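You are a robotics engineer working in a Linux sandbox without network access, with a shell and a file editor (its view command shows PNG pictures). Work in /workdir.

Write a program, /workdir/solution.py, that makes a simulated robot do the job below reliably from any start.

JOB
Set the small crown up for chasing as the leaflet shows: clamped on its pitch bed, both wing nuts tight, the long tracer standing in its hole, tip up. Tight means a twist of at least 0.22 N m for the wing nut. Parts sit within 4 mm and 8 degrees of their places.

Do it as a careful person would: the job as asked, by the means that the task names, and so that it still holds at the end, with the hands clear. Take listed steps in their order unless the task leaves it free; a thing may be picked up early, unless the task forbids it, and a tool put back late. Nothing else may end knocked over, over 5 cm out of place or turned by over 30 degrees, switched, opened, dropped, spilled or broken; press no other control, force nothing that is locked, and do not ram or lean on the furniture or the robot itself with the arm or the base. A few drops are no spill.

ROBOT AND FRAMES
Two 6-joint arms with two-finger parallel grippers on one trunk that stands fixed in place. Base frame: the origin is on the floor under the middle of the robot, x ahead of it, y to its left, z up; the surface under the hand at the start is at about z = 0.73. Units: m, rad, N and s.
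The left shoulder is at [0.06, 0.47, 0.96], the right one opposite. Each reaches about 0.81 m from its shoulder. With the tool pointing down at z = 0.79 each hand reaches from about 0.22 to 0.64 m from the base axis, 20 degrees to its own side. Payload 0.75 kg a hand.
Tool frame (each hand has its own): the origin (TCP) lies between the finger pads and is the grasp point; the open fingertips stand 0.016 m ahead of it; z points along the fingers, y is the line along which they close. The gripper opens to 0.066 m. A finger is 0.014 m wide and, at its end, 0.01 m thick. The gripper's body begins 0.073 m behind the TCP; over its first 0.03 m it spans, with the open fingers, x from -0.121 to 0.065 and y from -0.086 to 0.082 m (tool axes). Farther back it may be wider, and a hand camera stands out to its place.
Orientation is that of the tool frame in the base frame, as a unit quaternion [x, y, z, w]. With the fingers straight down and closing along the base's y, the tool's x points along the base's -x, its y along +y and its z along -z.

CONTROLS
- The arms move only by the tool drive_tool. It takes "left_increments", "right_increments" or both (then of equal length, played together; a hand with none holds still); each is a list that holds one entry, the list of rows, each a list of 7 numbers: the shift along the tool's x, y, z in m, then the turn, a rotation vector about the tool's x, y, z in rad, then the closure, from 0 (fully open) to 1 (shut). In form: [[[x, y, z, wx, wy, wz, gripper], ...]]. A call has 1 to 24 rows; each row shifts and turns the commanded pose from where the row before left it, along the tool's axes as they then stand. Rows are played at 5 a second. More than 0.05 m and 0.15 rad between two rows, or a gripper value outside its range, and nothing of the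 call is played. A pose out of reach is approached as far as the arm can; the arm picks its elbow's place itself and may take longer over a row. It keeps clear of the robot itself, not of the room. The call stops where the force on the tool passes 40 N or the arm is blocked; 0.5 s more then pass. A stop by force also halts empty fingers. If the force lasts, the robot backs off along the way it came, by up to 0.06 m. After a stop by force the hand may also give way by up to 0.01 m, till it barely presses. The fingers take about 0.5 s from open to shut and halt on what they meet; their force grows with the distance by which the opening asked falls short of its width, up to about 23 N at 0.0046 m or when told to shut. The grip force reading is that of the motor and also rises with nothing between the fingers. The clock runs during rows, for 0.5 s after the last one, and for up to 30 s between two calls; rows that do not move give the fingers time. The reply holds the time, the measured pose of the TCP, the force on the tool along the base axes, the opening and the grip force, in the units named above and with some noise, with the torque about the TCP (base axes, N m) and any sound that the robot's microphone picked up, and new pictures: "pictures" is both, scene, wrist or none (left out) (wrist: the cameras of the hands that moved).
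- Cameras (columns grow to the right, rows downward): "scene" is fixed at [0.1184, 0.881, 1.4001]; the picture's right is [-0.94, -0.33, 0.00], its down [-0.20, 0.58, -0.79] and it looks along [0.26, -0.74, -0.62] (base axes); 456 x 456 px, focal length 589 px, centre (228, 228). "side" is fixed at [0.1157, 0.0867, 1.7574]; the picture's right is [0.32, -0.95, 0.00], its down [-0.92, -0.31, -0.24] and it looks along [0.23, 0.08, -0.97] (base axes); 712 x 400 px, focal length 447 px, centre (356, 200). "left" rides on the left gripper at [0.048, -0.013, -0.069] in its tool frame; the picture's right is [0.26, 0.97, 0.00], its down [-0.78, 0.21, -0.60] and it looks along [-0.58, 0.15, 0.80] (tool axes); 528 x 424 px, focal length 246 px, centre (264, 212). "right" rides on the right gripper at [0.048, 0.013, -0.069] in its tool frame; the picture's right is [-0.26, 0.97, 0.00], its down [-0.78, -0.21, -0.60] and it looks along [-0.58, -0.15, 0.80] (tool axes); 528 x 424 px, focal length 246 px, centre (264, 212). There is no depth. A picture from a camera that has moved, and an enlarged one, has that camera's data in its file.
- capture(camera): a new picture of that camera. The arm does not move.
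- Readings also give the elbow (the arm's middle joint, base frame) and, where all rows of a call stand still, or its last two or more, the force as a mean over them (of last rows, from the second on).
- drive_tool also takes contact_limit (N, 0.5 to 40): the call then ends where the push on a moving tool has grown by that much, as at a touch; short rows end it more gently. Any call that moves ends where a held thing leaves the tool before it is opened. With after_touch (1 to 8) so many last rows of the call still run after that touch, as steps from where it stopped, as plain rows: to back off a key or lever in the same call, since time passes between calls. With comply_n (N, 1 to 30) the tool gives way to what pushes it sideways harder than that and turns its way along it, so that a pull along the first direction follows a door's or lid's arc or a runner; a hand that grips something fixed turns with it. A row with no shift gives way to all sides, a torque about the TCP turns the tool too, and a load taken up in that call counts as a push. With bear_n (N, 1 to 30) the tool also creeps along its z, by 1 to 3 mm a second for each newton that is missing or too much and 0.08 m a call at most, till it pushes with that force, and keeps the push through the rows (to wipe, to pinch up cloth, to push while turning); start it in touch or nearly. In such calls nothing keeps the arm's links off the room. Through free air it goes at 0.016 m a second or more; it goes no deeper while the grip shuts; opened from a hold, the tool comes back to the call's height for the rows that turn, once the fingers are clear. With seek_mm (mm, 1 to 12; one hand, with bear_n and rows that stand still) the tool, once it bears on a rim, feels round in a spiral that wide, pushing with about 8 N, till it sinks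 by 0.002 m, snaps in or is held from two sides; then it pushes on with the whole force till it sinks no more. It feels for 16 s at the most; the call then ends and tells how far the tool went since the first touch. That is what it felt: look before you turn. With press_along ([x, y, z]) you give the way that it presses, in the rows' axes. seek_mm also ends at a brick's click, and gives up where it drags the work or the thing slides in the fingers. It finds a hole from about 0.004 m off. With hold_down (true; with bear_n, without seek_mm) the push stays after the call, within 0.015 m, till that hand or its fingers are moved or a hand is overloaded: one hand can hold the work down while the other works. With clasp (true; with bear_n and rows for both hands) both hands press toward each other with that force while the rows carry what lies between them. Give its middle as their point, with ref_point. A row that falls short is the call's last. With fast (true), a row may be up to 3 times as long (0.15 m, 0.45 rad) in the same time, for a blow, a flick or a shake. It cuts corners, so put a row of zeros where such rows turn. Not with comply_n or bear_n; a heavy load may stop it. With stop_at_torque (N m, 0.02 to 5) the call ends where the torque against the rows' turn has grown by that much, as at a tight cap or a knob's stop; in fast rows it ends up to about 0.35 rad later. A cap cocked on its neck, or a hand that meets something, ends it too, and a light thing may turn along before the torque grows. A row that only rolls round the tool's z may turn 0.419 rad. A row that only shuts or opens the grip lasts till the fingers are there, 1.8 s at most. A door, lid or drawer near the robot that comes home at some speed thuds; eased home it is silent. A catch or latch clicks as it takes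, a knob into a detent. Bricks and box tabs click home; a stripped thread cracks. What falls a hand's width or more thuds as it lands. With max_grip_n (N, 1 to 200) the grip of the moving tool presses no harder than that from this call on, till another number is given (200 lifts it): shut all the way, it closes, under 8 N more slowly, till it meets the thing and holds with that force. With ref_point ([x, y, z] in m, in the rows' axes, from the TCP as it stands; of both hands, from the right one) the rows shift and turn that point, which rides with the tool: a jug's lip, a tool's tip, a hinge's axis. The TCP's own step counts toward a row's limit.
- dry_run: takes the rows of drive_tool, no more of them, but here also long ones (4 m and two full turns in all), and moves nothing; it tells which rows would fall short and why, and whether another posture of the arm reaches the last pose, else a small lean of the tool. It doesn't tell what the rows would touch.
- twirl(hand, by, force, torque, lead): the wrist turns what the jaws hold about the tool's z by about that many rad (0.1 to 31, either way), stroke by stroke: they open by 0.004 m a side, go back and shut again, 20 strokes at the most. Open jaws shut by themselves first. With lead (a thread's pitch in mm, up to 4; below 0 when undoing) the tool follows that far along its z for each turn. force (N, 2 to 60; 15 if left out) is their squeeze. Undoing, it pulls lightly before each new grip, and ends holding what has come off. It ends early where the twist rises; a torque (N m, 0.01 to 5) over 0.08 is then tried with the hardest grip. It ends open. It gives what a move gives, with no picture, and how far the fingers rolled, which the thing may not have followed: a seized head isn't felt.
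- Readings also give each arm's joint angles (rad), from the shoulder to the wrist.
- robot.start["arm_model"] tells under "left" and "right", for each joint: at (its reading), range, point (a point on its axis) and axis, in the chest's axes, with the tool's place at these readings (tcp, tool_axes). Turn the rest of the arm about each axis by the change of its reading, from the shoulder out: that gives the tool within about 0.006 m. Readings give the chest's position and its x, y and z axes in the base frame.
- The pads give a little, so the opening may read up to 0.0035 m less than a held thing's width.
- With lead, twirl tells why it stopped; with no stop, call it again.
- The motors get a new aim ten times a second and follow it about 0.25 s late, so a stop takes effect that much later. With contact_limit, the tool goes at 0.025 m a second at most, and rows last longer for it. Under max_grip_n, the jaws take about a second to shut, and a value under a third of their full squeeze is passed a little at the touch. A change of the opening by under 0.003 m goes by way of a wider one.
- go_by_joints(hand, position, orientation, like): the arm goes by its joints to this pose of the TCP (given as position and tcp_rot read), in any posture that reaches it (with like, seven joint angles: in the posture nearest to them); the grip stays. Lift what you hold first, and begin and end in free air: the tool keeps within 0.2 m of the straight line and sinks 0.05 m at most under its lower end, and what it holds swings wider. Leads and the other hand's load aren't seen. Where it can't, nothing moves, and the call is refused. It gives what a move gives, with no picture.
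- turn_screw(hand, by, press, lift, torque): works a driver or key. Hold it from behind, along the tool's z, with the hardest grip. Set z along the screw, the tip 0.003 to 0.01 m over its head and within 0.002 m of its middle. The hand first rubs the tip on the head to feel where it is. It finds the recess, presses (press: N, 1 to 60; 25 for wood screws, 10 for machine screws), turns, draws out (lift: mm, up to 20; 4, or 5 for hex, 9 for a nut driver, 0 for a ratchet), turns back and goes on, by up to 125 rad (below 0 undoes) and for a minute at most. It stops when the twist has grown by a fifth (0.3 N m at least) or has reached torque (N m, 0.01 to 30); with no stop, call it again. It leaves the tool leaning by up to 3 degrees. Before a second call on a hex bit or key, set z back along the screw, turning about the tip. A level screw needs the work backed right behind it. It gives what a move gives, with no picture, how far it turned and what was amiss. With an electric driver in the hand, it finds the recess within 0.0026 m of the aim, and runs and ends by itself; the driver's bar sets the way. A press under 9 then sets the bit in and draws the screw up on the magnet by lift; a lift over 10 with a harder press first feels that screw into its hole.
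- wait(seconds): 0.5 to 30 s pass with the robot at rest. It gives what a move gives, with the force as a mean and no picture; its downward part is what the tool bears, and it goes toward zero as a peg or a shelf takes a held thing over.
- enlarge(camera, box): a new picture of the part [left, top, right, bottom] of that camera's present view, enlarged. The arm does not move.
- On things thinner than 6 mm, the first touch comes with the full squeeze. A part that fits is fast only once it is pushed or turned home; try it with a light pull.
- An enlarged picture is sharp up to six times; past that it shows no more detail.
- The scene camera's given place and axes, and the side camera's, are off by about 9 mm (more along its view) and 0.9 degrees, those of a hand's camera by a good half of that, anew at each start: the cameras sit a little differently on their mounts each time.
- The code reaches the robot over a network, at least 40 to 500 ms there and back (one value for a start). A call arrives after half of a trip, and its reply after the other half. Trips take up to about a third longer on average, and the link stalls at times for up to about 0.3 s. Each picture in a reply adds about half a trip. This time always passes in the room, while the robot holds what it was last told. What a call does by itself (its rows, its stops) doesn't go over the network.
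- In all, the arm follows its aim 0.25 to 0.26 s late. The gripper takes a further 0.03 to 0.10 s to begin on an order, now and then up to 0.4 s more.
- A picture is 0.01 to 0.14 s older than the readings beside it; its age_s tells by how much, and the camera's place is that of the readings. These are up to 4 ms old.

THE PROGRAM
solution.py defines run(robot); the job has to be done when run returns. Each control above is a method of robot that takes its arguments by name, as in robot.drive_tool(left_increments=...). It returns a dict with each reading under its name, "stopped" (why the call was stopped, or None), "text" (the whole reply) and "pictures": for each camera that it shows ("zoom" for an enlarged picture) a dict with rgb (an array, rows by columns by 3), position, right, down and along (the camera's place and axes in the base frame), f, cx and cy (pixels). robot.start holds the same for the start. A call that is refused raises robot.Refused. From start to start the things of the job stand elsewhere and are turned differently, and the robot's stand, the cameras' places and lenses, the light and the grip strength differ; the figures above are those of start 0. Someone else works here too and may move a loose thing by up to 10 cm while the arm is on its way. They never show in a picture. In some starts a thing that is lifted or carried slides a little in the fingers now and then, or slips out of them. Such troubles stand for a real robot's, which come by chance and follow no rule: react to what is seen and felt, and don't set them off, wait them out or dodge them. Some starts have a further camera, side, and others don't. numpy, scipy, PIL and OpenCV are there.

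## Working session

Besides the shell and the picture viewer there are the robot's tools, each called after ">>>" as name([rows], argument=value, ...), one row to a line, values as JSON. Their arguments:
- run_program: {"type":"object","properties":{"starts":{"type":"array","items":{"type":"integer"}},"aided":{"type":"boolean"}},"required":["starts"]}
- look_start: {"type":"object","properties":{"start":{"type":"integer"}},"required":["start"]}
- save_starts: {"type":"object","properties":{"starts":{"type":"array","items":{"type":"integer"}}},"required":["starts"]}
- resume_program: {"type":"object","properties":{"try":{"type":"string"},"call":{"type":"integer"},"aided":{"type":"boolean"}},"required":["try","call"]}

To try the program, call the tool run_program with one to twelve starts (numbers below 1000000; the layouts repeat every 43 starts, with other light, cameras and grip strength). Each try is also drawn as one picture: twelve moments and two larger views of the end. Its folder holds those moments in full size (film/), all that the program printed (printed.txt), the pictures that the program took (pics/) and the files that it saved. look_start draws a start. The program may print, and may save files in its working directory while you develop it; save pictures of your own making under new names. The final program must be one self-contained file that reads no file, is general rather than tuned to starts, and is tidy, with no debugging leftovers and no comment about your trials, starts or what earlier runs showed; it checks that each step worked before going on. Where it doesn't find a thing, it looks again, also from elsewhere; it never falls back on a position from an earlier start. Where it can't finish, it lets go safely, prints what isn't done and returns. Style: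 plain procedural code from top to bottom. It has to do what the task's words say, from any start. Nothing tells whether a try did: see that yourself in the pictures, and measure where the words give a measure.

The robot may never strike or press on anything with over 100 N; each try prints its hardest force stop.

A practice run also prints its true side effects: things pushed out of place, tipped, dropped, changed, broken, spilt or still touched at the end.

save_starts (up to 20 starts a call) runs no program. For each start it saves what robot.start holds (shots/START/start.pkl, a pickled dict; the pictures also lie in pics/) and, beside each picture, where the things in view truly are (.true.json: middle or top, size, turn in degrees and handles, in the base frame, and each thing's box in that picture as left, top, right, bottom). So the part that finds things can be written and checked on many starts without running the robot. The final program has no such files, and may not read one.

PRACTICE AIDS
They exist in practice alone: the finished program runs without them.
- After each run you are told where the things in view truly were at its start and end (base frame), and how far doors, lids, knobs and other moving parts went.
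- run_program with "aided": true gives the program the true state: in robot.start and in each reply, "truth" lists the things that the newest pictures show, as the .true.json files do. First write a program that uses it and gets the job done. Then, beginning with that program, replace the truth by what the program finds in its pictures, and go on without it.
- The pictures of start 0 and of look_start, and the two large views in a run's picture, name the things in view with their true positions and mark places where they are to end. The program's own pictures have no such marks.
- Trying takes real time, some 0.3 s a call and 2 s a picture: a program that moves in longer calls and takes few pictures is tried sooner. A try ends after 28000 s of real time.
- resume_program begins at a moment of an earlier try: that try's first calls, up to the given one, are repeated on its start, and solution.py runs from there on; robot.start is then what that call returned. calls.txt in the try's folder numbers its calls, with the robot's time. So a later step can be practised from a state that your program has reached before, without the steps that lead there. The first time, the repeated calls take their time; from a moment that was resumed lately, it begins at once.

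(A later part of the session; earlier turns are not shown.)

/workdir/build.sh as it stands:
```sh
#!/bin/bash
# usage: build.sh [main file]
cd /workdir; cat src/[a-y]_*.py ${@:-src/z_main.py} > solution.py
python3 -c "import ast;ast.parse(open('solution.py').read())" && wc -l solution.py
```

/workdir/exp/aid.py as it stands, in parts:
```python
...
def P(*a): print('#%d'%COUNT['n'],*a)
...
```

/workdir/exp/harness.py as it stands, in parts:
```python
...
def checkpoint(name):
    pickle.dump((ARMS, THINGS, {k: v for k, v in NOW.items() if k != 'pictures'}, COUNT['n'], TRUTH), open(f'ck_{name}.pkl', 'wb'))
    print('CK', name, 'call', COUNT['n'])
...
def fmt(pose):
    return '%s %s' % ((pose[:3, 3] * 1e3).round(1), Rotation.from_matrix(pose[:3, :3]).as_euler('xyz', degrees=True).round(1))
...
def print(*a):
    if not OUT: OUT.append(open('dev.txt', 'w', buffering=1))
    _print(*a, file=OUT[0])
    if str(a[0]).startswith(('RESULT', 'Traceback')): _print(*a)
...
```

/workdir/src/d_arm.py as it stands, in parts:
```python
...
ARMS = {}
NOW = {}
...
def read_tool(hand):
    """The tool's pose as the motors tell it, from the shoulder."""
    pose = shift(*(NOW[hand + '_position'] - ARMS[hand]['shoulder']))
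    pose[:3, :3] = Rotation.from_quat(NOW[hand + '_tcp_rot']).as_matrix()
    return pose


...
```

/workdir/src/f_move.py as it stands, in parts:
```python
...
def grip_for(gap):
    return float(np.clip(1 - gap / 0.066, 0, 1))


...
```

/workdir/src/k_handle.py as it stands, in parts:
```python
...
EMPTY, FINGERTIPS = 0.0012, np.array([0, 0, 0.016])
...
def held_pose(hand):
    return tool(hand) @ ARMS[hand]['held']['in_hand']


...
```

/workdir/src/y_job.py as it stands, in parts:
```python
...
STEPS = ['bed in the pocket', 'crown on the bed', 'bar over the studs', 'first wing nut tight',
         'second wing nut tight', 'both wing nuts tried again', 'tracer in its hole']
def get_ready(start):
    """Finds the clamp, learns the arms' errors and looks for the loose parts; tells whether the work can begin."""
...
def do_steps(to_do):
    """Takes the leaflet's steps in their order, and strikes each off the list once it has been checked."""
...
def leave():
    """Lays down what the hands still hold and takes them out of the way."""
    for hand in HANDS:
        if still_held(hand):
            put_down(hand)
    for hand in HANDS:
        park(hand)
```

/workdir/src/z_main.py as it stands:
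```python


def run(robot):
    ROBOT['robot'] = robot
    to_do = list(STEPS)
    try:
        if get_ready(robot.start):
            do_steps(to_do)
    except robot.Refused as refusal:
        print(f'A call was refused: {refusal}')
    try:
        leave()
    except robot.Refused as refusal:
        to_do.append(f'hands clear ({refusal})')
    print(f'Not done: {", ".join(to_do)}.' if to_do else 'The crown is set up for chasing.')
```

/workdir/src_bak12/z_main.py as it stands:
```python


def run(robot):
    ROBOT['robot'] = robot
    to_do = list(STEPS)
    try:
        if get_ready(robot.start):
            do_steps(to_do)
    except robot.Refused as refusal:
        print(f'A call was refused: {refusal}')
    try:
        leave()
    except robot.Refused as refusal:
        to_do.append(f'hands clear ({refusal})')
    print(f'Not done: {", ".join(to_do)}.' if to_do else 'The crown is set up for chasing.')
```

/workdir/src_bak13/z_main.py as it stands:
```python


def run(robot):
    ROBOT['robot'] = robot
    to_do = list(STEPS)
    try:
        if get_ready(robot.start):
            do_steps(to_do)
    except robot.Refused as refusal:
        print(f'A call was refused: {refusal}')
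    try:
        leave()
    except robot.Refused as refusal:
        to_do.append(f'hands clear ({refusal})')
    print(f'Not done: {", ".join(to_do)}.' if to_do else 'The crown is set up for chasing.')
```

```bash
cd /workdir; for s in 176 177 178 179; do echo == $s; grep -vE "study (bed|crown|nut|other|tracer)|CK" runs/058_start$s/dev.txt | cut -c1-190; done
```

```text
== 176
#52   pad_sign 0.98 up 1.00
#52  study bar s0.83 [ -22.6 -296.6    1.2] [ -1.6  -1.7 -36.8] T[ 1.4  0.6 -1.5] y-126.0 t0
#61 plan bar ('right', 'g173 w24 l47>53', '[ -90.  -229.    81.7] [-0. 82. 90.]', False, 7.7) 2.9s
#63  confirm bar FAIL s0.01 moved [1.7 8.  0. ] [ 0.  -0.   4.8] T[ -27 -235    7] y-127.0 t0
#63  TAKE FAILED bar 0.0401
#63 === flipped on purpose
#65  study bar s0.83 NONE [ -25. -238.    7.] T[ -27 -235    7] y-127.0 t0
#68   pad_sign 1.18 up 1.00
#68  study bar s0.80 [ -25.8 -235.6    1.8] [  2.7  -1.2 143.6] T[ 1.4 -0.5 -0.9] y-127.0 t0
#68 plan bar ('right', 'g54 w24 l3>0', '[-30.  -70.   34.6] [  0.   0. 120.]', False, 8.6) 2.0s
#70  confirm bar True s0.84 moved [-0.1  0.5 -0. ] [-0.1 -0.4 -0.2] T[ 1.3  0.  -0.9] y-127.0 t0
#78   lower 7 [-0.5  0.1  0.3] [0.2 0.  0. ] F [-0.5, 0.6, 2.6]
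#81   held True s0.83 moved [ 0.5 -0.8 -1.5] [ 0.4  1.5 -0.5] gap 0.023 at [ -26.  -235.3   45.7] [  2.2   0.5 144.4] T[1.  0.8 0.1] y-126.0 t1
#81  put_down 
#83   held True s0.83 moved [ 0.3 -0.1  0.2] [ 0.6 -0.4 -0. ] gap 0.023 at [-31.3 -70.2  79.2] [ -0.4  -0.2 119.9] T[ 0.6  0.7 -0.5] y-150.0 t1
#93   lower 9 [ 0.5 -0.3  0.8] [ 0.2 -0.1  0.1] F [-4.2, -5.6, 6.2]
#95 plan bar ('left', 'g16 w24 l0>0', '[  0.  46. 103.] [0. 0. 0.]', True, 3.0) 0.0s
#98  confirm bar True s0.84 moved [-0.5 -0.6  0.4] [ 0.4 -0.3  0.2] T[0.4 0.3 0.3] y-150.0 t0
#105   lower 6 [-1.2  2.1 -1.4] [0.6 0.3 0.2] F [-7.4, 12.5, 1.5]
#108   held True s0.79 moved [-1.4  0.3 -0.4] [ 0.1 -0.5  0.4] gap 0.0229 at [-30.4 -70.3  75.7] [ -0.4  -0.1 119.8] T[0.6 0.7 0. ] y-150.0 t0
#110   sight left True [-0.  -0.2  0.1  0.1 -0.1  0.1]
#110   held True s0.75 moved [ 0.3  0.1 -0.2] [ 0.3 -0.1 -0.1] gap 0.0229 at [  1.1  47.9 146.1] [0.6 0.3 0.2] T[ 1.2 -1.1  0.5] y90.0 t0
#131   lower 20 [ 1.3 -0.9  1. ] [-0.7 -0.8  0. ] F [1.3, -0.4, 10.8]
#132   held True s0.79 moved [-0.1  0.1 -0.1] [-0.2 -1.3 -0. ] gap 0.0229 at [  1.2  45.  103.1] [-0.9  0.6  0. ] T[ 1.2 -1.  -0.5] y90.0 t1
#135  confirm bar True s0.83 moved [-0.7 -0.4 -0.7] [-1.1  1.1 -0.1] T[-0.6 -0.3 -0.3] y90.0 t0
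#135 SEAT bar left t 291.2
RESULT left calls 137 t 298.4
== 177
#52   pad_sign 1.15 up 1.00
#52  study bar s0.80 [  20.4 -189.3   11.3] [  0.3   0.7 179.9] T[ 0.3  0.7 -0.4] y-90.0 t0
#61 plan bar ('right', 'g172 w24 l44>53', '[-120.  -229.    81.7] [-0. 82. 90.]', False, 7.8) 3.0s
#64  confirm bar True s0.57 moved [ 1.6 -0.5  0.4] [0.1 0.2 0. ] T[1.9 0.2 3. ] y-90.0 t0
#72   lower 7 [1.2 0.8 0.8] [ 0.3 -0.8 -0. ] F [0.4, -1.9, 3.6]
#76   held True s0.59 moved [-0.6 -0.8  0.1] [ 0.1 -0.1  0.1] gap 0.023 at [  21.9 -191.    66.1] [179.9  -0.3  -0.4] T[ 1.9 -0.   2.8] y-90.0 t0
#76  put_down 
#80   held True s0.61 moved [0.6 0.2 1.5] [-0.1  1.3 -0. ] gap 0.023 at [-122.6 -228.2  128.3] [-3.8 80.5 86.5] T[ 0.3 -2.9 -1.9] y-180.0 t99
#87   lower 6 [-0.5 -0.2  0.4] [-0.3  0.1  0.2] F [1.4, 0.5, 1.3]
#87  lay_flat from [-120.5 -229.2   81.1] [ 0.9 82.3 91. ]
#96  laid 9 [-118.5 -363.    52.2] [  0.1  50.7 -90. ] [-4.4, 2.2, 4.3] 0.023 T[-120 -289   37] y-179.0 t159
#99 === flipped on purpose
#102   pad_sign -1.20 up 1.00
#102  study bar s0.68 [-119.  -295.7   10.8] [179.7  -0.3  90.5] T[ 1.   0.3 -0.5] y-180.0 t180
#102 plan bar ('right', 'g172 w24 l45>53', '[-120.  -229.    81.7] [-0. 82. 90.]', False, 8.6) 3.1s
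#105  confirm bar True s0.61 moved [-0.5 -0.6 -0. ] [-0.7 -0.  -0.1] T[ 0.5 -0.3 -0.5] y-180.0 t180
#113   lower 7 [ 0.5 -0.5  0.1] [-0.3 -0.3  0.1] F [-2.5, -5.5, 3.4]
#117   held True s0.60 moved [-0.5 -0.9  0.1] [ 0.6  0.3 -0.1] gap 0.0231 at [-120.3 -297.    53.3] [179.8  -0.1 -89.7] T[-0.3 -1.  -1. ] y-180.0 t180
#117  put_down 
  [118 drive_tool] STOP stopped in row 9 (right hand): the held thing left the tool; the commanded pose is now the measured one
#118  TRAVEL FAILED right [-119.6 -244.4  198.8] [  0.4  52.6 -90.2] [ 0.26 -0.13  2.42  1.22  0.97  1.06] 
#118   LOST bar [-128. -282.   15.]
#118   held FAIL s0.60 moved [0. 0. 0.] [0. 0. 0.] gap 0.0 at [-127.9 -284.2  115.8] [171.9  23.2 -92.1] T[-20.5 -29.5 104.9] y-177.0 t180
#121  study bar s0.80 NONE [-106. -256.    7.] T[-108 -253    7] y-177.0 t180
#125   pad_sign -1.09 up 1.00
#125  study bar s0.69 [-107.4 -252.8   12.2] [178.6  -0.3 -87.2] T[0.5 0.2 0.8] y-177.0 t180
#125 plan bar ('right', 'g173 w24 l45>53', '[-120.  -229.    81.7] [-0. 82. 90.]', False, 8.1) 2.1s
#128  confirm bar True s0.66 moved [ 0.8 -0.7 -0.6] [ 0.3  0.4 -0. ] T[ 1.3 -0.5  0.3] y-177.0 t180
#137   lower 8 [ 0.2 -0.1 -0.4] [-0.1  0.3  0.2] F [-3.5, 0.7, 4.3]
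#140   held True s0.63 moved [-0.1  0.5 -0.4] [-0.5  1.1  0.6] gap 0.0233 at [-106.5 -254.5   54.9] [-177.6   -1.    92.6] T[ 1.3 -0.5 -0.5] y-177.0 t179
#140  put_down 
  [141 drive_tool] STOP stopped in row 7 (right hand): the held thing left the tool; the commanded pose is now the measured one
#141  TRAVEL FAILED right [-120.4 -245.7  197.9] [ -1.3 -54.   91. ] [ 0.25 -0.12  2.44  1.25  0.99 -2.13] 
#141   LOST bar [-116. -245.   15.]
#141   held FAIL s0.63 moved [0. 0. 0.] [0. 0. 0.] gap 0.0 at [-117.1 -245.1   85.9] [157.9   1.9 112.5] T[-5.6 18.4 74.9] y-177.0 t180
#145   pad_sign -1.24 up 1.00
#145  study bar s0.77 [-109.1 -262.8    8.6] [179.3   2.  -86.1] T[ 0.8  0.4 -2.8] y-177.0 t180
#145 plan bar ('right', 'g150 w24 l43>53', '[-120.  -229.    81.7] [-0. 82. 90.]', False, 8.7) 2.5s
#148  confirm bar True s0.61 moved [-0.8 -0.5  2.2] [-2.3 -1.1 -0.5] T[ 0.1 -0.3 -0.6] y-177.0 t180
#156   lower 7 [ 0.2 -0.1  0.3] [-0.3 -0.   0. ] F [-4.2, -6.6, 3.6]
#160   held True s0.61 moved [-1.  -0.6 -0.2] [ 0.1 -0.  -0.1] gap 0.0232 at [-109.  -263.1   54.1] [-179.4   -0.3  -86.5] T[ 0.1 -1.1 -1.2] y-177.0 t180
#160  put_down 
#163   held True s0.64 moved [ 0.2 -0.  -0.6] [0.  0.1 0.1] gap 0.0232 at [-120.7 -228.9  125.9] [-2.2 82.2 88.1] T[ 0.3  0.4 -1.5] y-180.0 t82
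#172   lower 8 [ 0.1 -0.4 -0.6] [ 0.2 -0.  -0.1] F [1.3, -0.3, 3.5]
#172  lay_flat from [-119.9 -229.4   80.1] [-0.1 81.8 89.8]
#181  laid 9 [-118.  -361.5   52.2] [  0.6  52.8 -89.7] [-3.6, 0.5, 5.7] 0.0233 T[-119 -289   32] y-180.0 t20
#187   pad_sign 1.16 up 1.00
#187  study bar s0.81 [-118.2 -293.6    2.3] [ -0.1   0.6 -89.8] T[ 0.8  0.3 -0.4] y-180.0 t0
#187 plan bar ('right', 'g3 w24 l19>20', '[  0.  46. 103.] [0. 0. 0.]', True, 4.6) 0.0s
#189  confirm bar True s0.84 moved [-0.   0.3  0.9] [-0.7 -0.  -0.2] T[0.8 0.7 0.5] y-180.0 t0
#198   lower 8 [-1.2 -1.3 -0.9] [-1.1  0.5  0. ] F [-3.1, -5.3, 2.2]
#201   held True s0.76 moved [ 0.1 -0.1  0.6] [-0.5 -0.1 -0.2] gap 0.0229 at [-120.2 -293.7   45.7] [ -0.3  -0.4 -89.7] T[ 0.8  0.3 -0.9] y-180.0 t0
#203   sight right True [ 0.1  0.1  0.1 -0.1 -0.  -0.1]
#203   held True s0.70 moved [ 0.1  0.1 -0. ] [ 0.1  0.1 -0.2] gap 0.0228 at [ -0.5  43.8 148.8] [-0.4  0.4 -0.1] T[ 0.5 -0.2  0.2] y-90.0 t1
#218   lower 14 [0. 0. 1.] [-0.2 -0.4  0. ] F [-5.6, -11.7, 1.7]
#219   held True s0.74 moved [ 0.1 -0.1  0.3] [-0.1  0.2  0.2] gap 0.0228 at [  0.   45.9 102.7] [-0.  -0.2 -0.1] T[ 0.  -0.1 -0.9] y-90.0 t0
#222  confirm bar True s0.82 moved [-0.  -0.5 -0.8] [   0.3   -0.7 -180. ] T[ 0.9 -0.5 -0.5] y-90.0 t0
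#222 SEAT bar right t 416.1
RESULT right calls 223 t 421.1
== 178
#52   pad_sign 1.12 up 1.00
#52  study bar s0.80 [  57.8 -324.8    2.7] [ 0.1 -0.9  6.8] T[0.8 1.2 0. ] y-83.0 t0
#63 plan bar ('right', 'g160 w24 l1>0', '[ -90.  -300.    11.7] [-180.    0.  120.]', False, 11.3) 2.5s
#66  confirm bar True s0.62 moved [ 2.  -0.4 -0.1] [-0.7  0.2  0.2] T[2.7 0.7 2.9] y-83.0 t0
#75   lower 8 [-1.  -0.3 -1.4] [-0.2 -0.  -0.1] F [1.2, 0.4, 2.9]
#79   held True s0.57 moved [-0.4 -0.5 -1.4] [-0.7  0.1  0.5] gap 0.023 at [  58.7 -325.6   58.2] [-179.7   -0.1    6.3] T[2.7 0.4 3.9] y-84.0 t0
#79  put_down 
#82   held True s0.60 moved [0.1 0.1 0.1] [-0.3  0.1 -0. ] gap 0.023 at [ -88.5 -298.7   57.1] [180.   -0.  119.9] T[0.5 2.3 2.7] y30.0 t1
#92   lower 9 [ 0.2 -0.3  2. ] [ 0.2 -0.1 -0.1] F [-2.6, -1.5, 16.9]
#94 plan bar ('right', 'g150 w24 l45>53', '[-120.  -229.    81.7] [-0. 82. 90.]', False, 8.1) 2.1s
#97  confirm bar True s0.62 moved [-3.   3.4  1.2] [0.3 0.2 1. ] T[-1.   6.4  1.6] y31.0 t0
#106   lower 8 [-1.7 -0.1 -1. ] [0.1 0.6 0.5] F [-4.5, -1.3, 2.9]
#110   held True s0.58 moved [ 1.1 -0.1 -4.1] [ 0.4  0.7 -0.4] gap 0.0232 at [ -92.6 -301.7   59.4] [179.9   0.6 121.7] T[0.4 2.3 3. ] y31.0 t0
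#110  put_down 
#114   held True s0.66 moved [-0.6 -0.  -1. ] [-0.2 -0.7  0.1] gap 0.0232 at [-121.2 -230.1  126.8] [-0.8 82.8 89.1] T[ 0.8 -3.8 -2.6] y-180.0 t97
#123   lower 8 [-2.4 -0.3 -1.3] [0.1 0.2 0.4] F [-0.7, 0.2, 1.5]
#123  lay_flat from [-122.4 -229.3   79.4] [ 1.7 81.9 92.1]
#132  laid 9 [-121.5 -355.3   53.6] [ -0.2  52.8 -90.4] [-4.5, -1.2, 5.7] 0.0233 T[-124 -286   39] y-179.0 t157
#135 === flipped on purpose
#138   pad_sign -1.36 up 1.00
#138  study bar s0.73 [-122.4 -292.9   11.2] [179.6   0.1  90.3] T[ 1.6  0.1 -0.2] y-180.0 t180
#138 plan bar ('right', 'g151 w24 l45>53', '[-120.  -229.    81.7] [-0. 82. 90.]', False, 8.4) 2.2s
#140  confirm bar True s0.71 moved [ 1.  -0.   0.6] [-0.4  0.7  0.1] T[2.5 0.  0.5] y-180.0 t180
#148   lower 7 [ 1.2 -1.   0.5] [-0.7  0.  -0.2] F [-3.8, -0.8, 4.7]
#151   held True s0.63 moved [ 0.2 -0.2 -1.8] [1.1 2.1 0.8] gap 0.0234 at [-119.9 -294.7   57.2] [-178.2   -1.4   90.9] T[ 1.9 -0.6  0.8] y-179.0 t180
#151  put_down 
#154   held True s0.56 moved [ 1.2  0.1 -1.1] [-1.2  2.9 -1. ] gap 0.0234 at [-123.4 -230.6  126.3] [-2.1 84.8 89.8] T[ 0.4 -2.3 -0.3] y2.0 t80
#163   lower 8 [2.3 0.2 0.5] [ 0.5 -0.4 -0.3] F [1.7, -0.1, 3.1]
#163  lay_flat from [-117.7 -228.8   81.2] [-3.  81.5 86.6]
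#170  laid 7 [-118.6 -347.4   84.8] [ -1.2 -59.3  90.7] [-3.6, 1.2, 4.1] 0.023 T[-119 -277   49] y0.0 t33
#176   pad_sign 1.20 up 1.00
#176  study bar s0.81 [-118.6 -288.6    2. ] [-0.8 -0.7 89. ] T[ 0.4  0.3 -0.7] y-1.0 t0
#176 plan bar ('right', 'g16 w24 l1>0', '[-30.  -70.   34.6] [  0.   0. 150.]', False, 6.0) 1.7s
#180  confirm bar True s0.82 moved [ 1.1 -0.8  0.8] [-1.1  0.   0.2] T[ 1.4 -0.4  0.1] y-1.0 t0
#189   lower 8 [-0.   0.2 -0.7] [-0.2  0.1 -0. ] F [-2.5, -2.2, 2.7]
#192   held True s0.78 moved [-0.5  0.1 -0.8] [-1.9  0.4  0.5] gap 0.0228 at [-119.4 -292.1   46.5] [-2.4  0.5 88.5] T[ 1.4 -1.1 -0.1] y-1.0 t1
#192  put_down 
#194   held True s0.75 moved [0.1 0.1 0.1] [ 0.1 -0.1 -0.2] gap 0.0228 at [-32.  -71.   76.3] [  0.6  -0.1 149.9] T[ 1.  -0.   0.6] y60.0 t3
#205   lower 10 [0.2 0.6 1.9] [ 0.1 -0.5 -0.3] F [1.1, 1.3, 5.6]
#207 plan bar ('left', 'g16 w24 l0>0', '[  0.  46. 103.] [0. 0. 0.]', True, 3.0) 0.0s
#211  confirm bar True s0.76 moved [-0.6  0.9 -0. ] [ 0.8 -0.7  0.3] T[ 0.4 -0.2 -0.1] y60.0 t0
#218   lower 6 [-0.4  0.7 -0.4] [ 0.1 -0.4 -0. ] F [-3.8, 6.8, 2.0]
#221   held True s0.72 moved [-0.4 -0.4 -0.1] [ 2.1 -0.5 -0.2] gap 0.0229 at [-32.2 -68.1  76.3] [  0.8  -0.  150.9] T[-0.2 -0.  -0.4] y61.0 t0
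#223   sight left True [ 0.  -0.  -0.1  0.3  0.2  0.1]
#223   held True s0.76 moved [-0.2  0.1 -0.4] [-0.3  0.6 -0.2] gap 0.0229 at [ -2.2  46.3 145.6] [-0.1 -0.3  0. ] T[-2.2  0.3 -0. ] y-90.0 t1
#241   lower 17 [-0.5  0.3  1.8] [-0.4  0.4 -0.1] F [-0.1, -1.6, 9.6]
#242   held True s0.75 moved [-0.1  0.2  0.8] [-0.   0.5 -0.2] gap 0.0228 at [ -0.6  46.2 103. ] [-0.4 -0.   0.1] T[-1.6  1.2 -0.6] y-90.0 t2
#245  confirm bar True s0.79 moved [ 0.3 -1.1 -1.2] [-0.4  0.8 -0. ] T[-0.7 -0.1 -0.9] y-90.0 t0
#245 SEAT bar left t 414.2
RESULT left calls 247 t 421.1
== 179
#52   pad_sign 1.19 up 1.00
#52  study bar s0.77 [186.5 -72.3   2.4] [ 0.1  0.1 81.8] T[ 0.6 -0.3 -0.2] y172.0 t0
#61 plan bar ('right', 'g150 w24 l45>53', '[-125.5 -238.5   81.7] [  0.  82. 120.]', False, 8.1) 2.6s
#64  confirm bar FAIL s0.12 moved [-10.4   4.6  -1.3] [ 0.2 -0.   1.4] T[178  -2   7] y172.0 t0
#64  TAKE FAILED bar 0.04
#64 === flipped on purpose
#67   pad_sign 1.20 up 1.00
#67  study bar s0.82 [178.4  -1.3   3. ] [  0.9   0.  -98. ] T[0.3 0.8 0.3] y172.0 t0
#67 plan bar ('right', 'g19 w24 l30>30', '[  0.  46. 103.] [  0.   0. 180.]', True, 5.1) 0.0s
#70  confirm bar True s0.78 moved [-0.1 -0.6  0.6] [-0.2 -0.6  0. ] T[0.2 0.2 1. ] y172.0 t0
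#78   lower 7 [-0.4 -1.2 -0.3] [ 0.1  0.3 -0.1] F [-11.3, -7.4, 3.0]
#82   held True s0.61 moved [-1.9 -0.2  0.6] [-1.2 -0.7  1. ] gap 0.023 at [176.5  -2.5  43.5] [ -0.4  -0.  -98.1] T[ 0.5  0.5 -0.1] y172.0 t0
#85   sight right True [-0.1  0.  -0.1 -0.3 -0.3 -0.1]
#86   held True s0.65 moved [0.7 0.1 0.2] [ 0.2  0.2 -0.3] gap 0.023 at [ -2.6  45.4 146. ] [  0.4  -0.7 180. ] T[ 1.4 -0.6  0.4] y90.0 t1
#104   lower 17 [0.7 0.1 1.4] [ 0.3 -0.7  0. ] F [-1.0, -0.6, 6.7]
#106   held True s0.72 moved [-0.   0.   0.2] [-0.   0.4 -0.2] gap 0.023 at [  0.8  46.1 103.3] [  -0.2    0.3 -179.8] T[ 0.8 -0.9 -0.4] y90.0 t0
#110  confirm bar True s0.65 moved [0.1 0.3 0. ] [-0.5 -0.2  0.2] T[ 0.1 -0.6  0.4] y90.0 t0
#110 SEAT bar right t 246.7
RESULT right calls 111 t 252.9
```

```bash
cd /workdir; cat > exp/drop.py <<'EOF'
DROP={'left':{},'armed':False}
_play=play
def play(hand,aims,rest=0,**o):
    if DROP['armed'] and len(aims)>=2:
        DROP['armed']=False; t=ARMS[hand]['held']; DROP['left'][t['name']]-=1
        k=int(DROP['rng'].integers(1,len(aims)+1)); _play(hand,aims[:k],**o)
        if NOW[hand+'_finger_gap']>EMPTY:
            P(' DROPPING',t['name'],'row',k,len(aims),fmt(held_pose(hand)))
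            ARMS[hand]['grip']=grip_for(NOW[hand+'_finger_gap']+.014); _play(hand,[],rest=3)
            ARMS[hand]['grip']=1.0; _play(hand,[],rest=1); _play(hand,[],rest=2)
        ARMS[hand].update(aim=read_tool(hand),adrift=True)
        return False
    return _play(hand,aims,rest,**o)
_tv2=travel
def travel(hand,goal,**k):
    t=ARMS[hand]['held']
    DROP['armed']=t is not None and DROP['left'].get(t['name'],0)>0 and DROP['rng'].random()<.7
    r=_tv2(hand,goal,**k); DROP['armed']=False; return r
def main(robot):
    DROP['rng']=np.random.default_rng(int(abs(robot.start['left_position'][0]*1e4+robot.start['right_position'][1]*1e5)))
    DROP['left']={n:1 for n in ('bed','crown','bar','nut','other nut','tracer')}
    to_do = list(STEPS)
    ok = get_ready(robot.start); checkpoint('ready')
    if ok: do_steps(to_do)
    leave()
    print('RESULT', to_do or 'OK', 'calls', COUNT['n'], 't', NOW['clock'])
EOF
./build.sh exp/harness.py exp/aid.py exp/drop.py
```

```text
2222 solution.py
```

>>> run_program(starts=[180,181,182,183,184,185,186,187], aided=true)

```text
start 180: the program ran to its end; ended at 1284 s after 833 calls; force stops 0; side effects: none; picture: runs/059_start180/film.png
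truly, at the start (base frame, m): pitch bed middle [0.542, 0.267, 0.76], turned 137.0 degrees; small pitch-filled crown middle [0.377, 0.247, 0.78], turned 0.0 degrees; clamp bar middle [0.437, -0.188, 0.761], turned -90.0 degrees; long tracer middle [0.55, -0.283, 0.764], turned -90.0 degrees; wing nut middle [0.542, -0.339, 0.756], turned 46.0 degrees; wing nut middle [0.489, -0.234, 0.756], turned -144.0 degrees; chasing clamp middle [0.417, 0.002, 0.807], turned -90.0 degrees; grey work board middle [0.452, 0.002, 0.747], turned -90.0 degrees; blue name plate middle [0.417, 0.505, 0.766], turned -90.0 degrees
truly, at the end (base frame, m): pitch bed middle [0.416, 0.028, 0.784], turned -90.0 degrees; small pitch-filled crown middle [0.417, 0.023, 0.815], turned -1.0 degrees; clamp bar middle [0.417, 0.048, 0.852], turned 90.0 degrees; long tracer middle [0.417, -0.083, 0.803], turned -89.0 degrees; wing nut middle [0.349, 0.048, 0.871], turned 130.0 degrees; wing nut middle [0.485, 0.048, 0.871], turned -22.0 degrees; blue name plate middle [0.417, 0.505, 0.766], turned -90.0 degrees; red name plate middle [0.465, 0.505, 0.766], turned -90.0 degrees; yellow name plate middle [0.513, 0.505, 0.766], turned -90.0 degrees; plate block middle [0.465, 0.505, 0.74], turned -90.0 degrees; blue checked cloth middle [0.504, 0.681, 0.747]
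RESULT OK calls 833 t 1283.8

start 181: the program ran to its end; ended at 1221 s after 800 calls; force stops 0; side effects: none; picture: runs/059_start181/film.png
truly, at the start (base frame, m): pitch bed middle [0.526, 0.148, 0.76], turned 165.0 degrees; small pitch-filled crown middle [0.377, 0.197, 0.78], turned 0.0 degrees; clamp bar middle [0.572, -0.18, 0.752], turned 153.0 degrees; long tracer middle [0.55, -0.333, 0.764], turned -90.0 degrees; wing nut middle [0.32, -0.254, 0.756], turned -23.0 degrees; wing nut middle [0.301, -0.364, 0.756], turned 7.0 degrees; chasing clamp middle [0.417, -0.048, 0.807], turned -90.0 degrees; grey work board middle [0.452, -0.048, 0.747], turned -90.0 degrees; blue name plate middle [0.417, 0.455, 0.766], turned -90.0 degrees
truly, at the end (base frame, m): pitch bed middle [0.418, -0.023, 0.784], turned -90.0 degrees; small pitch-filled crown middle [0.417, -0.027, 0.815], turned 0.0 degrees; clamp bar middle [0.417, -0.002, 0.852], turned 90.0 degrees; long tracer middle [0.417, -0.132, 0.803], turned -90.0 degrees; wing nut middle [0.485, -0.002, 0.871], turned 141.0 degrees; wing nut middle [0.349, -0.002, 0.871], turned -22.0 degrees; blue name plate middle [0.417, 0.455, 0.766], turned -90.0 degrees; red name plate middle [0.465, 0.455, 0.766], turned -90.0 degrees; yellow name plate middle [0.513, 0.455, 0.766], turned -90.0 degrees; plate block middle [0.465, 0.455, 0.74], turned -90.0 degrees; divider middle [0.665, 0.428, 0.768], turned -90.0 degrees; divider middle [0.665, 0.472, 0.768], turned -90.0 degrees
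RESULT OK calls 800 t 1221.3

start 182: the program ran to its end; ended at 1483 s after 891 calls; force stops 0; side effects: none; picture: runs/059_start182/film.png
truly, at the start (base frame, m): pitch bed middle [0.544, 0.281, 0.76], turned -81.0 degrees; small pitch-filled crown middle [0.327, 0.247, 0.78], turned 0.0 degrees; clamp bar middle [0.512, -0.208, 0.752], turned -56.0 degrees; long tracer middle [0.5, -0.283, 0.764], turned -90.0 degrees; wing nut middle [0.479, -0.359, 0.756], turned -7.0 degrees; wing nut middle [0.518, -0.057, 0.756], turned 171.0 degrees; chasing clamp middle [0.367, 0.002, 0.807], turned -90.0 degrees; grey work board middle [0.402, 0.002, 0.747], turned -90.0 degrees; leaflet middle [0.702, -0.029, 0.863], turned -91.0 degrees; red name plate middle [0.415, 0.505, 0.766], turned -90.0 degrees; blue name plate middle [0.367, 0.505, 0.766], turned -90.0 degrees; yellow name plate middle [0.463, 0.505, 0.766], turned -90.0 degrees
truly, at the end (base frame, m): pitch bed middle [0.368, 0.026, 0.784], turned -90.0 degrees; small pitch-filled crown middle [0.368, 0.023, 0.815], turned 180.0 degrees; clamp bar middle [0.368, 0.048, 0.852], turned 90.0 degrees; long tracer middle [0.367, -0.083, 0.803], turned -90.0 degrees; wing nut middle [0.299, 0.048, 0.871], turned 99.0 degrees; wing nut middle [0.435, 0.048, 0.871], turned 155.0 degrees; blue name plate middle [0.367, 0.505, 0.766], turned -90.0 degrees; red name plate middle [0.415, 0.505, 0.766], turned -90.0 degrees; yellow name plate middle [0.463, 0.505, 0.766], turned -90.0 degrees; plate block middle [0.415, 0.505, 0.74], turned -90.0 degrees; divider middle [0.615, 0.478, 0.768], turned -90.0 degrees; blue checked cloth middle [0.454, 0.681, 0.747]; divider middle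 [0.615, 0.522, 0.768], turned -90.0 degrees; slotted block middle [0.615, 0.5, 0.74], turned -90.0 degrees
RESULT OK calls 891 t 1482.5

start 183: the program ran to its end; ended at 2207 s after 1093 calls; force stops 0; side effects: cc crown was dropped, not set down; cc bed was dropped, not set down; picture: runs/059_start183/film.png
truly, at the start (base frame, m): pitch bed middle [0.542, 0.361, 0.76], turned -153.0 degrees; small pitch-filled crown middle [0.377, 0.297, 0.78], turned 0.0 degrees; clamp bar middle [0.437, -0.138, 0.761], turned -90.0 degrees; long tracer middle [0.55, -0.233, 0.764], turned -90.0 degrees; wing nut middle [0.394, -0.248, 0.756], turned 141.0 degrees; wing nut middle [0.343, -0.302, 0.756], turned -53.0 degrees; chasing clamp middle [0.417, 0.052, 0.807], turned -90.0 degrees; grey work board middle [0.452, 0.052, 0.747], turned -90.0 degrees
truly, at the end (base frame, m): pitch bed middle [0.417, 0.078, 0.784], turned -90.0 degrees; small pitch-filled crown middle [0.418, 0.072, 0.815], turned 0.0 degrees; clamp bar middle [0.417, 0.098, 0.852], turned -90.0 degrees; long tracer middle [0.417, -0.032, 0.803], turned 89.0 degrees; wing nut middle [0.485, 0.098, 0.871], turned -32.0 degrees; wing nut middle [0.349, 0.098, 0.871], turned 128.0 degrees; blue name plate middle [0.417, 0.555, 0.766], turned -90.0 degrees; red name plate middle [0.465, 0.555, 0.766], turned -90.0 degrees; yellow name plate middle [0.513, 0.555, 0.766], turned -90.0 degrees; plate block middle [0.465, 0.555, 0.74], turned -90.0 degrees
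RESULT OK calls 1093 t 2206.6

start 184: the program ran to its end; ended at 903 s after 426 calls; force stops 0; side effects: cc crown on the floor; cc crown was dropped, not set down; cc bed was dropped, not set down; picture: runs/059_start184/film.png
truly, at the start (base frame, m): pitch bed middle [0.512, 0.273, 0.76], turned 14.0 degrees; small pitch-filled crown middle [0.377, 0.297, 0.78], turned 0.0 degrees; clamp bar middle [0.401, -0.187, 0.752], turned -90.0 degrees; long tracer middle [0.55, -0.233, 0.764], turned -90.0 degrees; wing nut middle [0.293, -0.135, 0.756], turned 100.0 degrees; wing nut middle [0.624, -0.131, 0.756], turned -7.0 degrees; chasing clamp middle [0.417, 0.052, 0.807], turned -90.0 degrees; grey work board middle [0.452, 0.052, 0.747], turned -90.0 degrees
truly, at the end (base frame, m): pitch bed middle [0.418, 0.077, 0.784], turned 90.0 degrees; small pitch-filled crown middle [0.401, -0.151, 0.026], turned 142.0 degrees; clamp bar middle [0.401, -0.187, 0.752], turned -90.0 degrees; long tracer middle [0.55, -0.233, 0.764], turned -90.0 degrees; wing nut middle [0.293, -0.135, 0.756], turned 100.0 degrees; wing nut middle [0.624, -0.131, 0.756], turned -7.0 degrees; blue name plate middle [0.417, 0.555, 0.766], turned -90.0 degrees; red name plate middle [0.465, 0.555, 0.766], turned -90.0 degrees; yellow name plate middle [0.513, 0.555, 0.766], turned -90.0 degrees; plate block middle [0.465, 0.555, 0.74], turned -90.0 degrees
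RESULT ['crown on the bed', 'bar over the studs', 'first wing nut tight', 'second wing nut tight', 'both wing nuts tried again', 'tracer in its hole'] calls 426 t 903.0

start 185: the program ran to its end; ended at 700 s after 347 calls; force stops 0; side effects: none; picture: runs/059_start185/film.png
truly, at the start (base frame, m): pitch bed middle [0.461, 0.224, 0.76], turned -99.0 degrees; small pitch-filled crown middle [0.377, 0.247, 0.78], turned 0.0 degrees; clamp bar middle [0.553, -0.138, 0.752], turned -7.0 degrees; long tracer middle [0.55, -0.283, 0.764], turned -90.0 degrees; wing nut middle [0.376, -0.147, 0.756], turned 9.0 degrees; wing nut middle [0.609, -0.147, 0.756], turned 89.0 degrees; chasing clamp middle [0.417, 0.002, 0.807], turned -90.0 degrees; grey work board middle [0.452, 0.002, 0.747], turned -90.0 degrees
truly, at the end (base frame, m): pitch bed middle [0.416, 0.026, 0.784], turned 90.0 degrees; small pitch-filled crown middle [0.419, 0.027, 0.825], turned 35.0 degrees; clamp bar middle [0.553, -0.138, 0.752], turned -7.0 degrees; long tracer middle [0.55, -0.283, 0.764], turned -90.0 degrees; wing nut middle [0.376, -0.147, 0.756], turned 9.0 degrees; wing nut middle [0.609, -0.147, 0.756], turned 89.0 degrees; blue name plate middle [0.417, 0.505, 0.766], turned -90.0 degrees; red name plate middle [0.465, 0.505, 0.766], turned -90.0 degrees; yellow name plate middle [0.513, 0.505, 0.766], turned -90.0 degrees; plate block middle [0.465, 0.505, 0.74], turned -90.0 degrees; divider middle [0.665, 0.478, 0.768], turned -90.0 degrees
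RESULT ['crown on the bed', 'bar over the studs', 'first wing nut tight', 'second wing nut tight', 'both wing nuts tried again', 'tracer in its hole'] calls 347 t 699.8

start 186: the program ran to its end; ended at 756 s after 309 calls; force stops 0; side effects: cc bed was dropped, not set down; cc crown was dropped, not set down; picture: runs/059_start186/film.png
truly, at the start (base frame, m): pitch bed middle [0.533, 0.158, 0.76], turned -95.0 degrees; small pitch-filled crown middle [0.327, 0.447, 0.78], turned 0.0 degrees; clamp bar middle [0.41, -0.026, 0.756], turned -94.0 degrees; long tracer middle [0.5, -0.083, 0.764], turned -90.0 degrees; wing nut middle [0.294, -0.052, 0.756], turned -105.0 degrees; wing nut middle [0.323, -0.179, 0.741], turned 26.0 degrees; chasing clamp middle [0.367, 0.202, 0.807], turned -90.0 degrees; grey work board middle [0.402, 0.202, 0.747], turned -90.0 degrees; leaflet middle [0.721, 0.131, 0.863], turned -93.0 degrees
truly, at the end (base frame, m): pitch bed middle [0.367, 0.227, 0.784], turned -89.0 degrees; small pitch-filled crown middle [0.394, 0.398, 0.792], turned -110.0 degrees; clamp bar middle [0.41, -0.026, 0.752], turned -91.0 degrees; long tracer middle [0.5, -0.083, 0.764], turned -90.0 degrees; wing nut middle [0.294, -0.052, 0.756], turned -105.0 degrees; wing nut middle [0.323, -0.179, 0.741], turned 26.0 degrees; chasing clamp middle [0.367, 0.202, 0.807], turned -90.0 degrees; grey work board middle [0.402, 0.202, 0.747], turned -90.0 degrees; blue name plate middle [0.367, 0.705, 0.766], turned -90.0 degrees; red name plate middle [0.415, 0.705, 0.766], turned -90.0 degrees; yellow name plate middle [0.463, 0.705, 0.766], turned -90.0 degrees; plate block middle [0.415, 0.705, 0.74], turned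 -90.0 degrees
RESULT ['crown on the bed', 'bar over the studs', 'first wing nut tight', 'second wing nut tight', 'both wing nuts tried again', 'tracer in its hole'] calls 309 t 756.2

start 187: the program ran to its end; ended at 1307 s after 837 calls; force stops 0; side effects: none; picture: runs/059_start187/film.png
truly, at the start (base frame, m): pitch bed middle [0.462, 0.15, 0.76], turned -86.0 degrees; small pitch-filled crown middle [0.377, 0.197, 0.78], turned 0.0 degrees; clamp bar middle [0.554, -0.156, 0.752], turned -168.0 degrees; long tracer middle [0.55, -0.333, 0.764], turned -90.0 degrees; wing nut middle [0.394, -0.292, 0.756], turned 132.0 degrees; wing nut middle [0.46, -0.302, 0.756], turned 16.0 degrees; chasing clamp middle [0.417, -0.048, 0.807], turned -90.0 degrees; grey work board middle [0.452, -0.048, 0.747], turned -90.0 degrees
truly, at the end (base frame, m): pitch bed middle [0.417, -0.024, 0.784], turned -90.0 degrees; small pitch-filled crown middle [0.417, -0.029, 0.815], turned 180.0 degrees; clamp bar middle [0.417, -0.002, 0.852], turned 90.0 degrees; long tracer middle [0.417, -0.134, 0.803], turned -89.0 degrees; wing nut middle [0.349, -0.002, 0.871], turned -21.0 degrees; wing nut middle [0.485, -0.002, 0.871], turned 100.0 degrees; blue name plate middle [0.417, 0.455, 0.766], turned -90.0 degrees; red name plate middle [0.465, 0.455, 0.766], turned -90.0 degrees; yellow name plate middle [0.513, 0.455, 0.766], turned -90.0 degrees; plate block middle [0.465, 0.455, 0.74], turned -90.0 degrees; blue checked cloth middle [0.504, 0.631, 0.747]; divider middle [0.665, 0.428, 0.768], turned -90.0 degrees
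RESULT OK calls 837 t 1307.0
```

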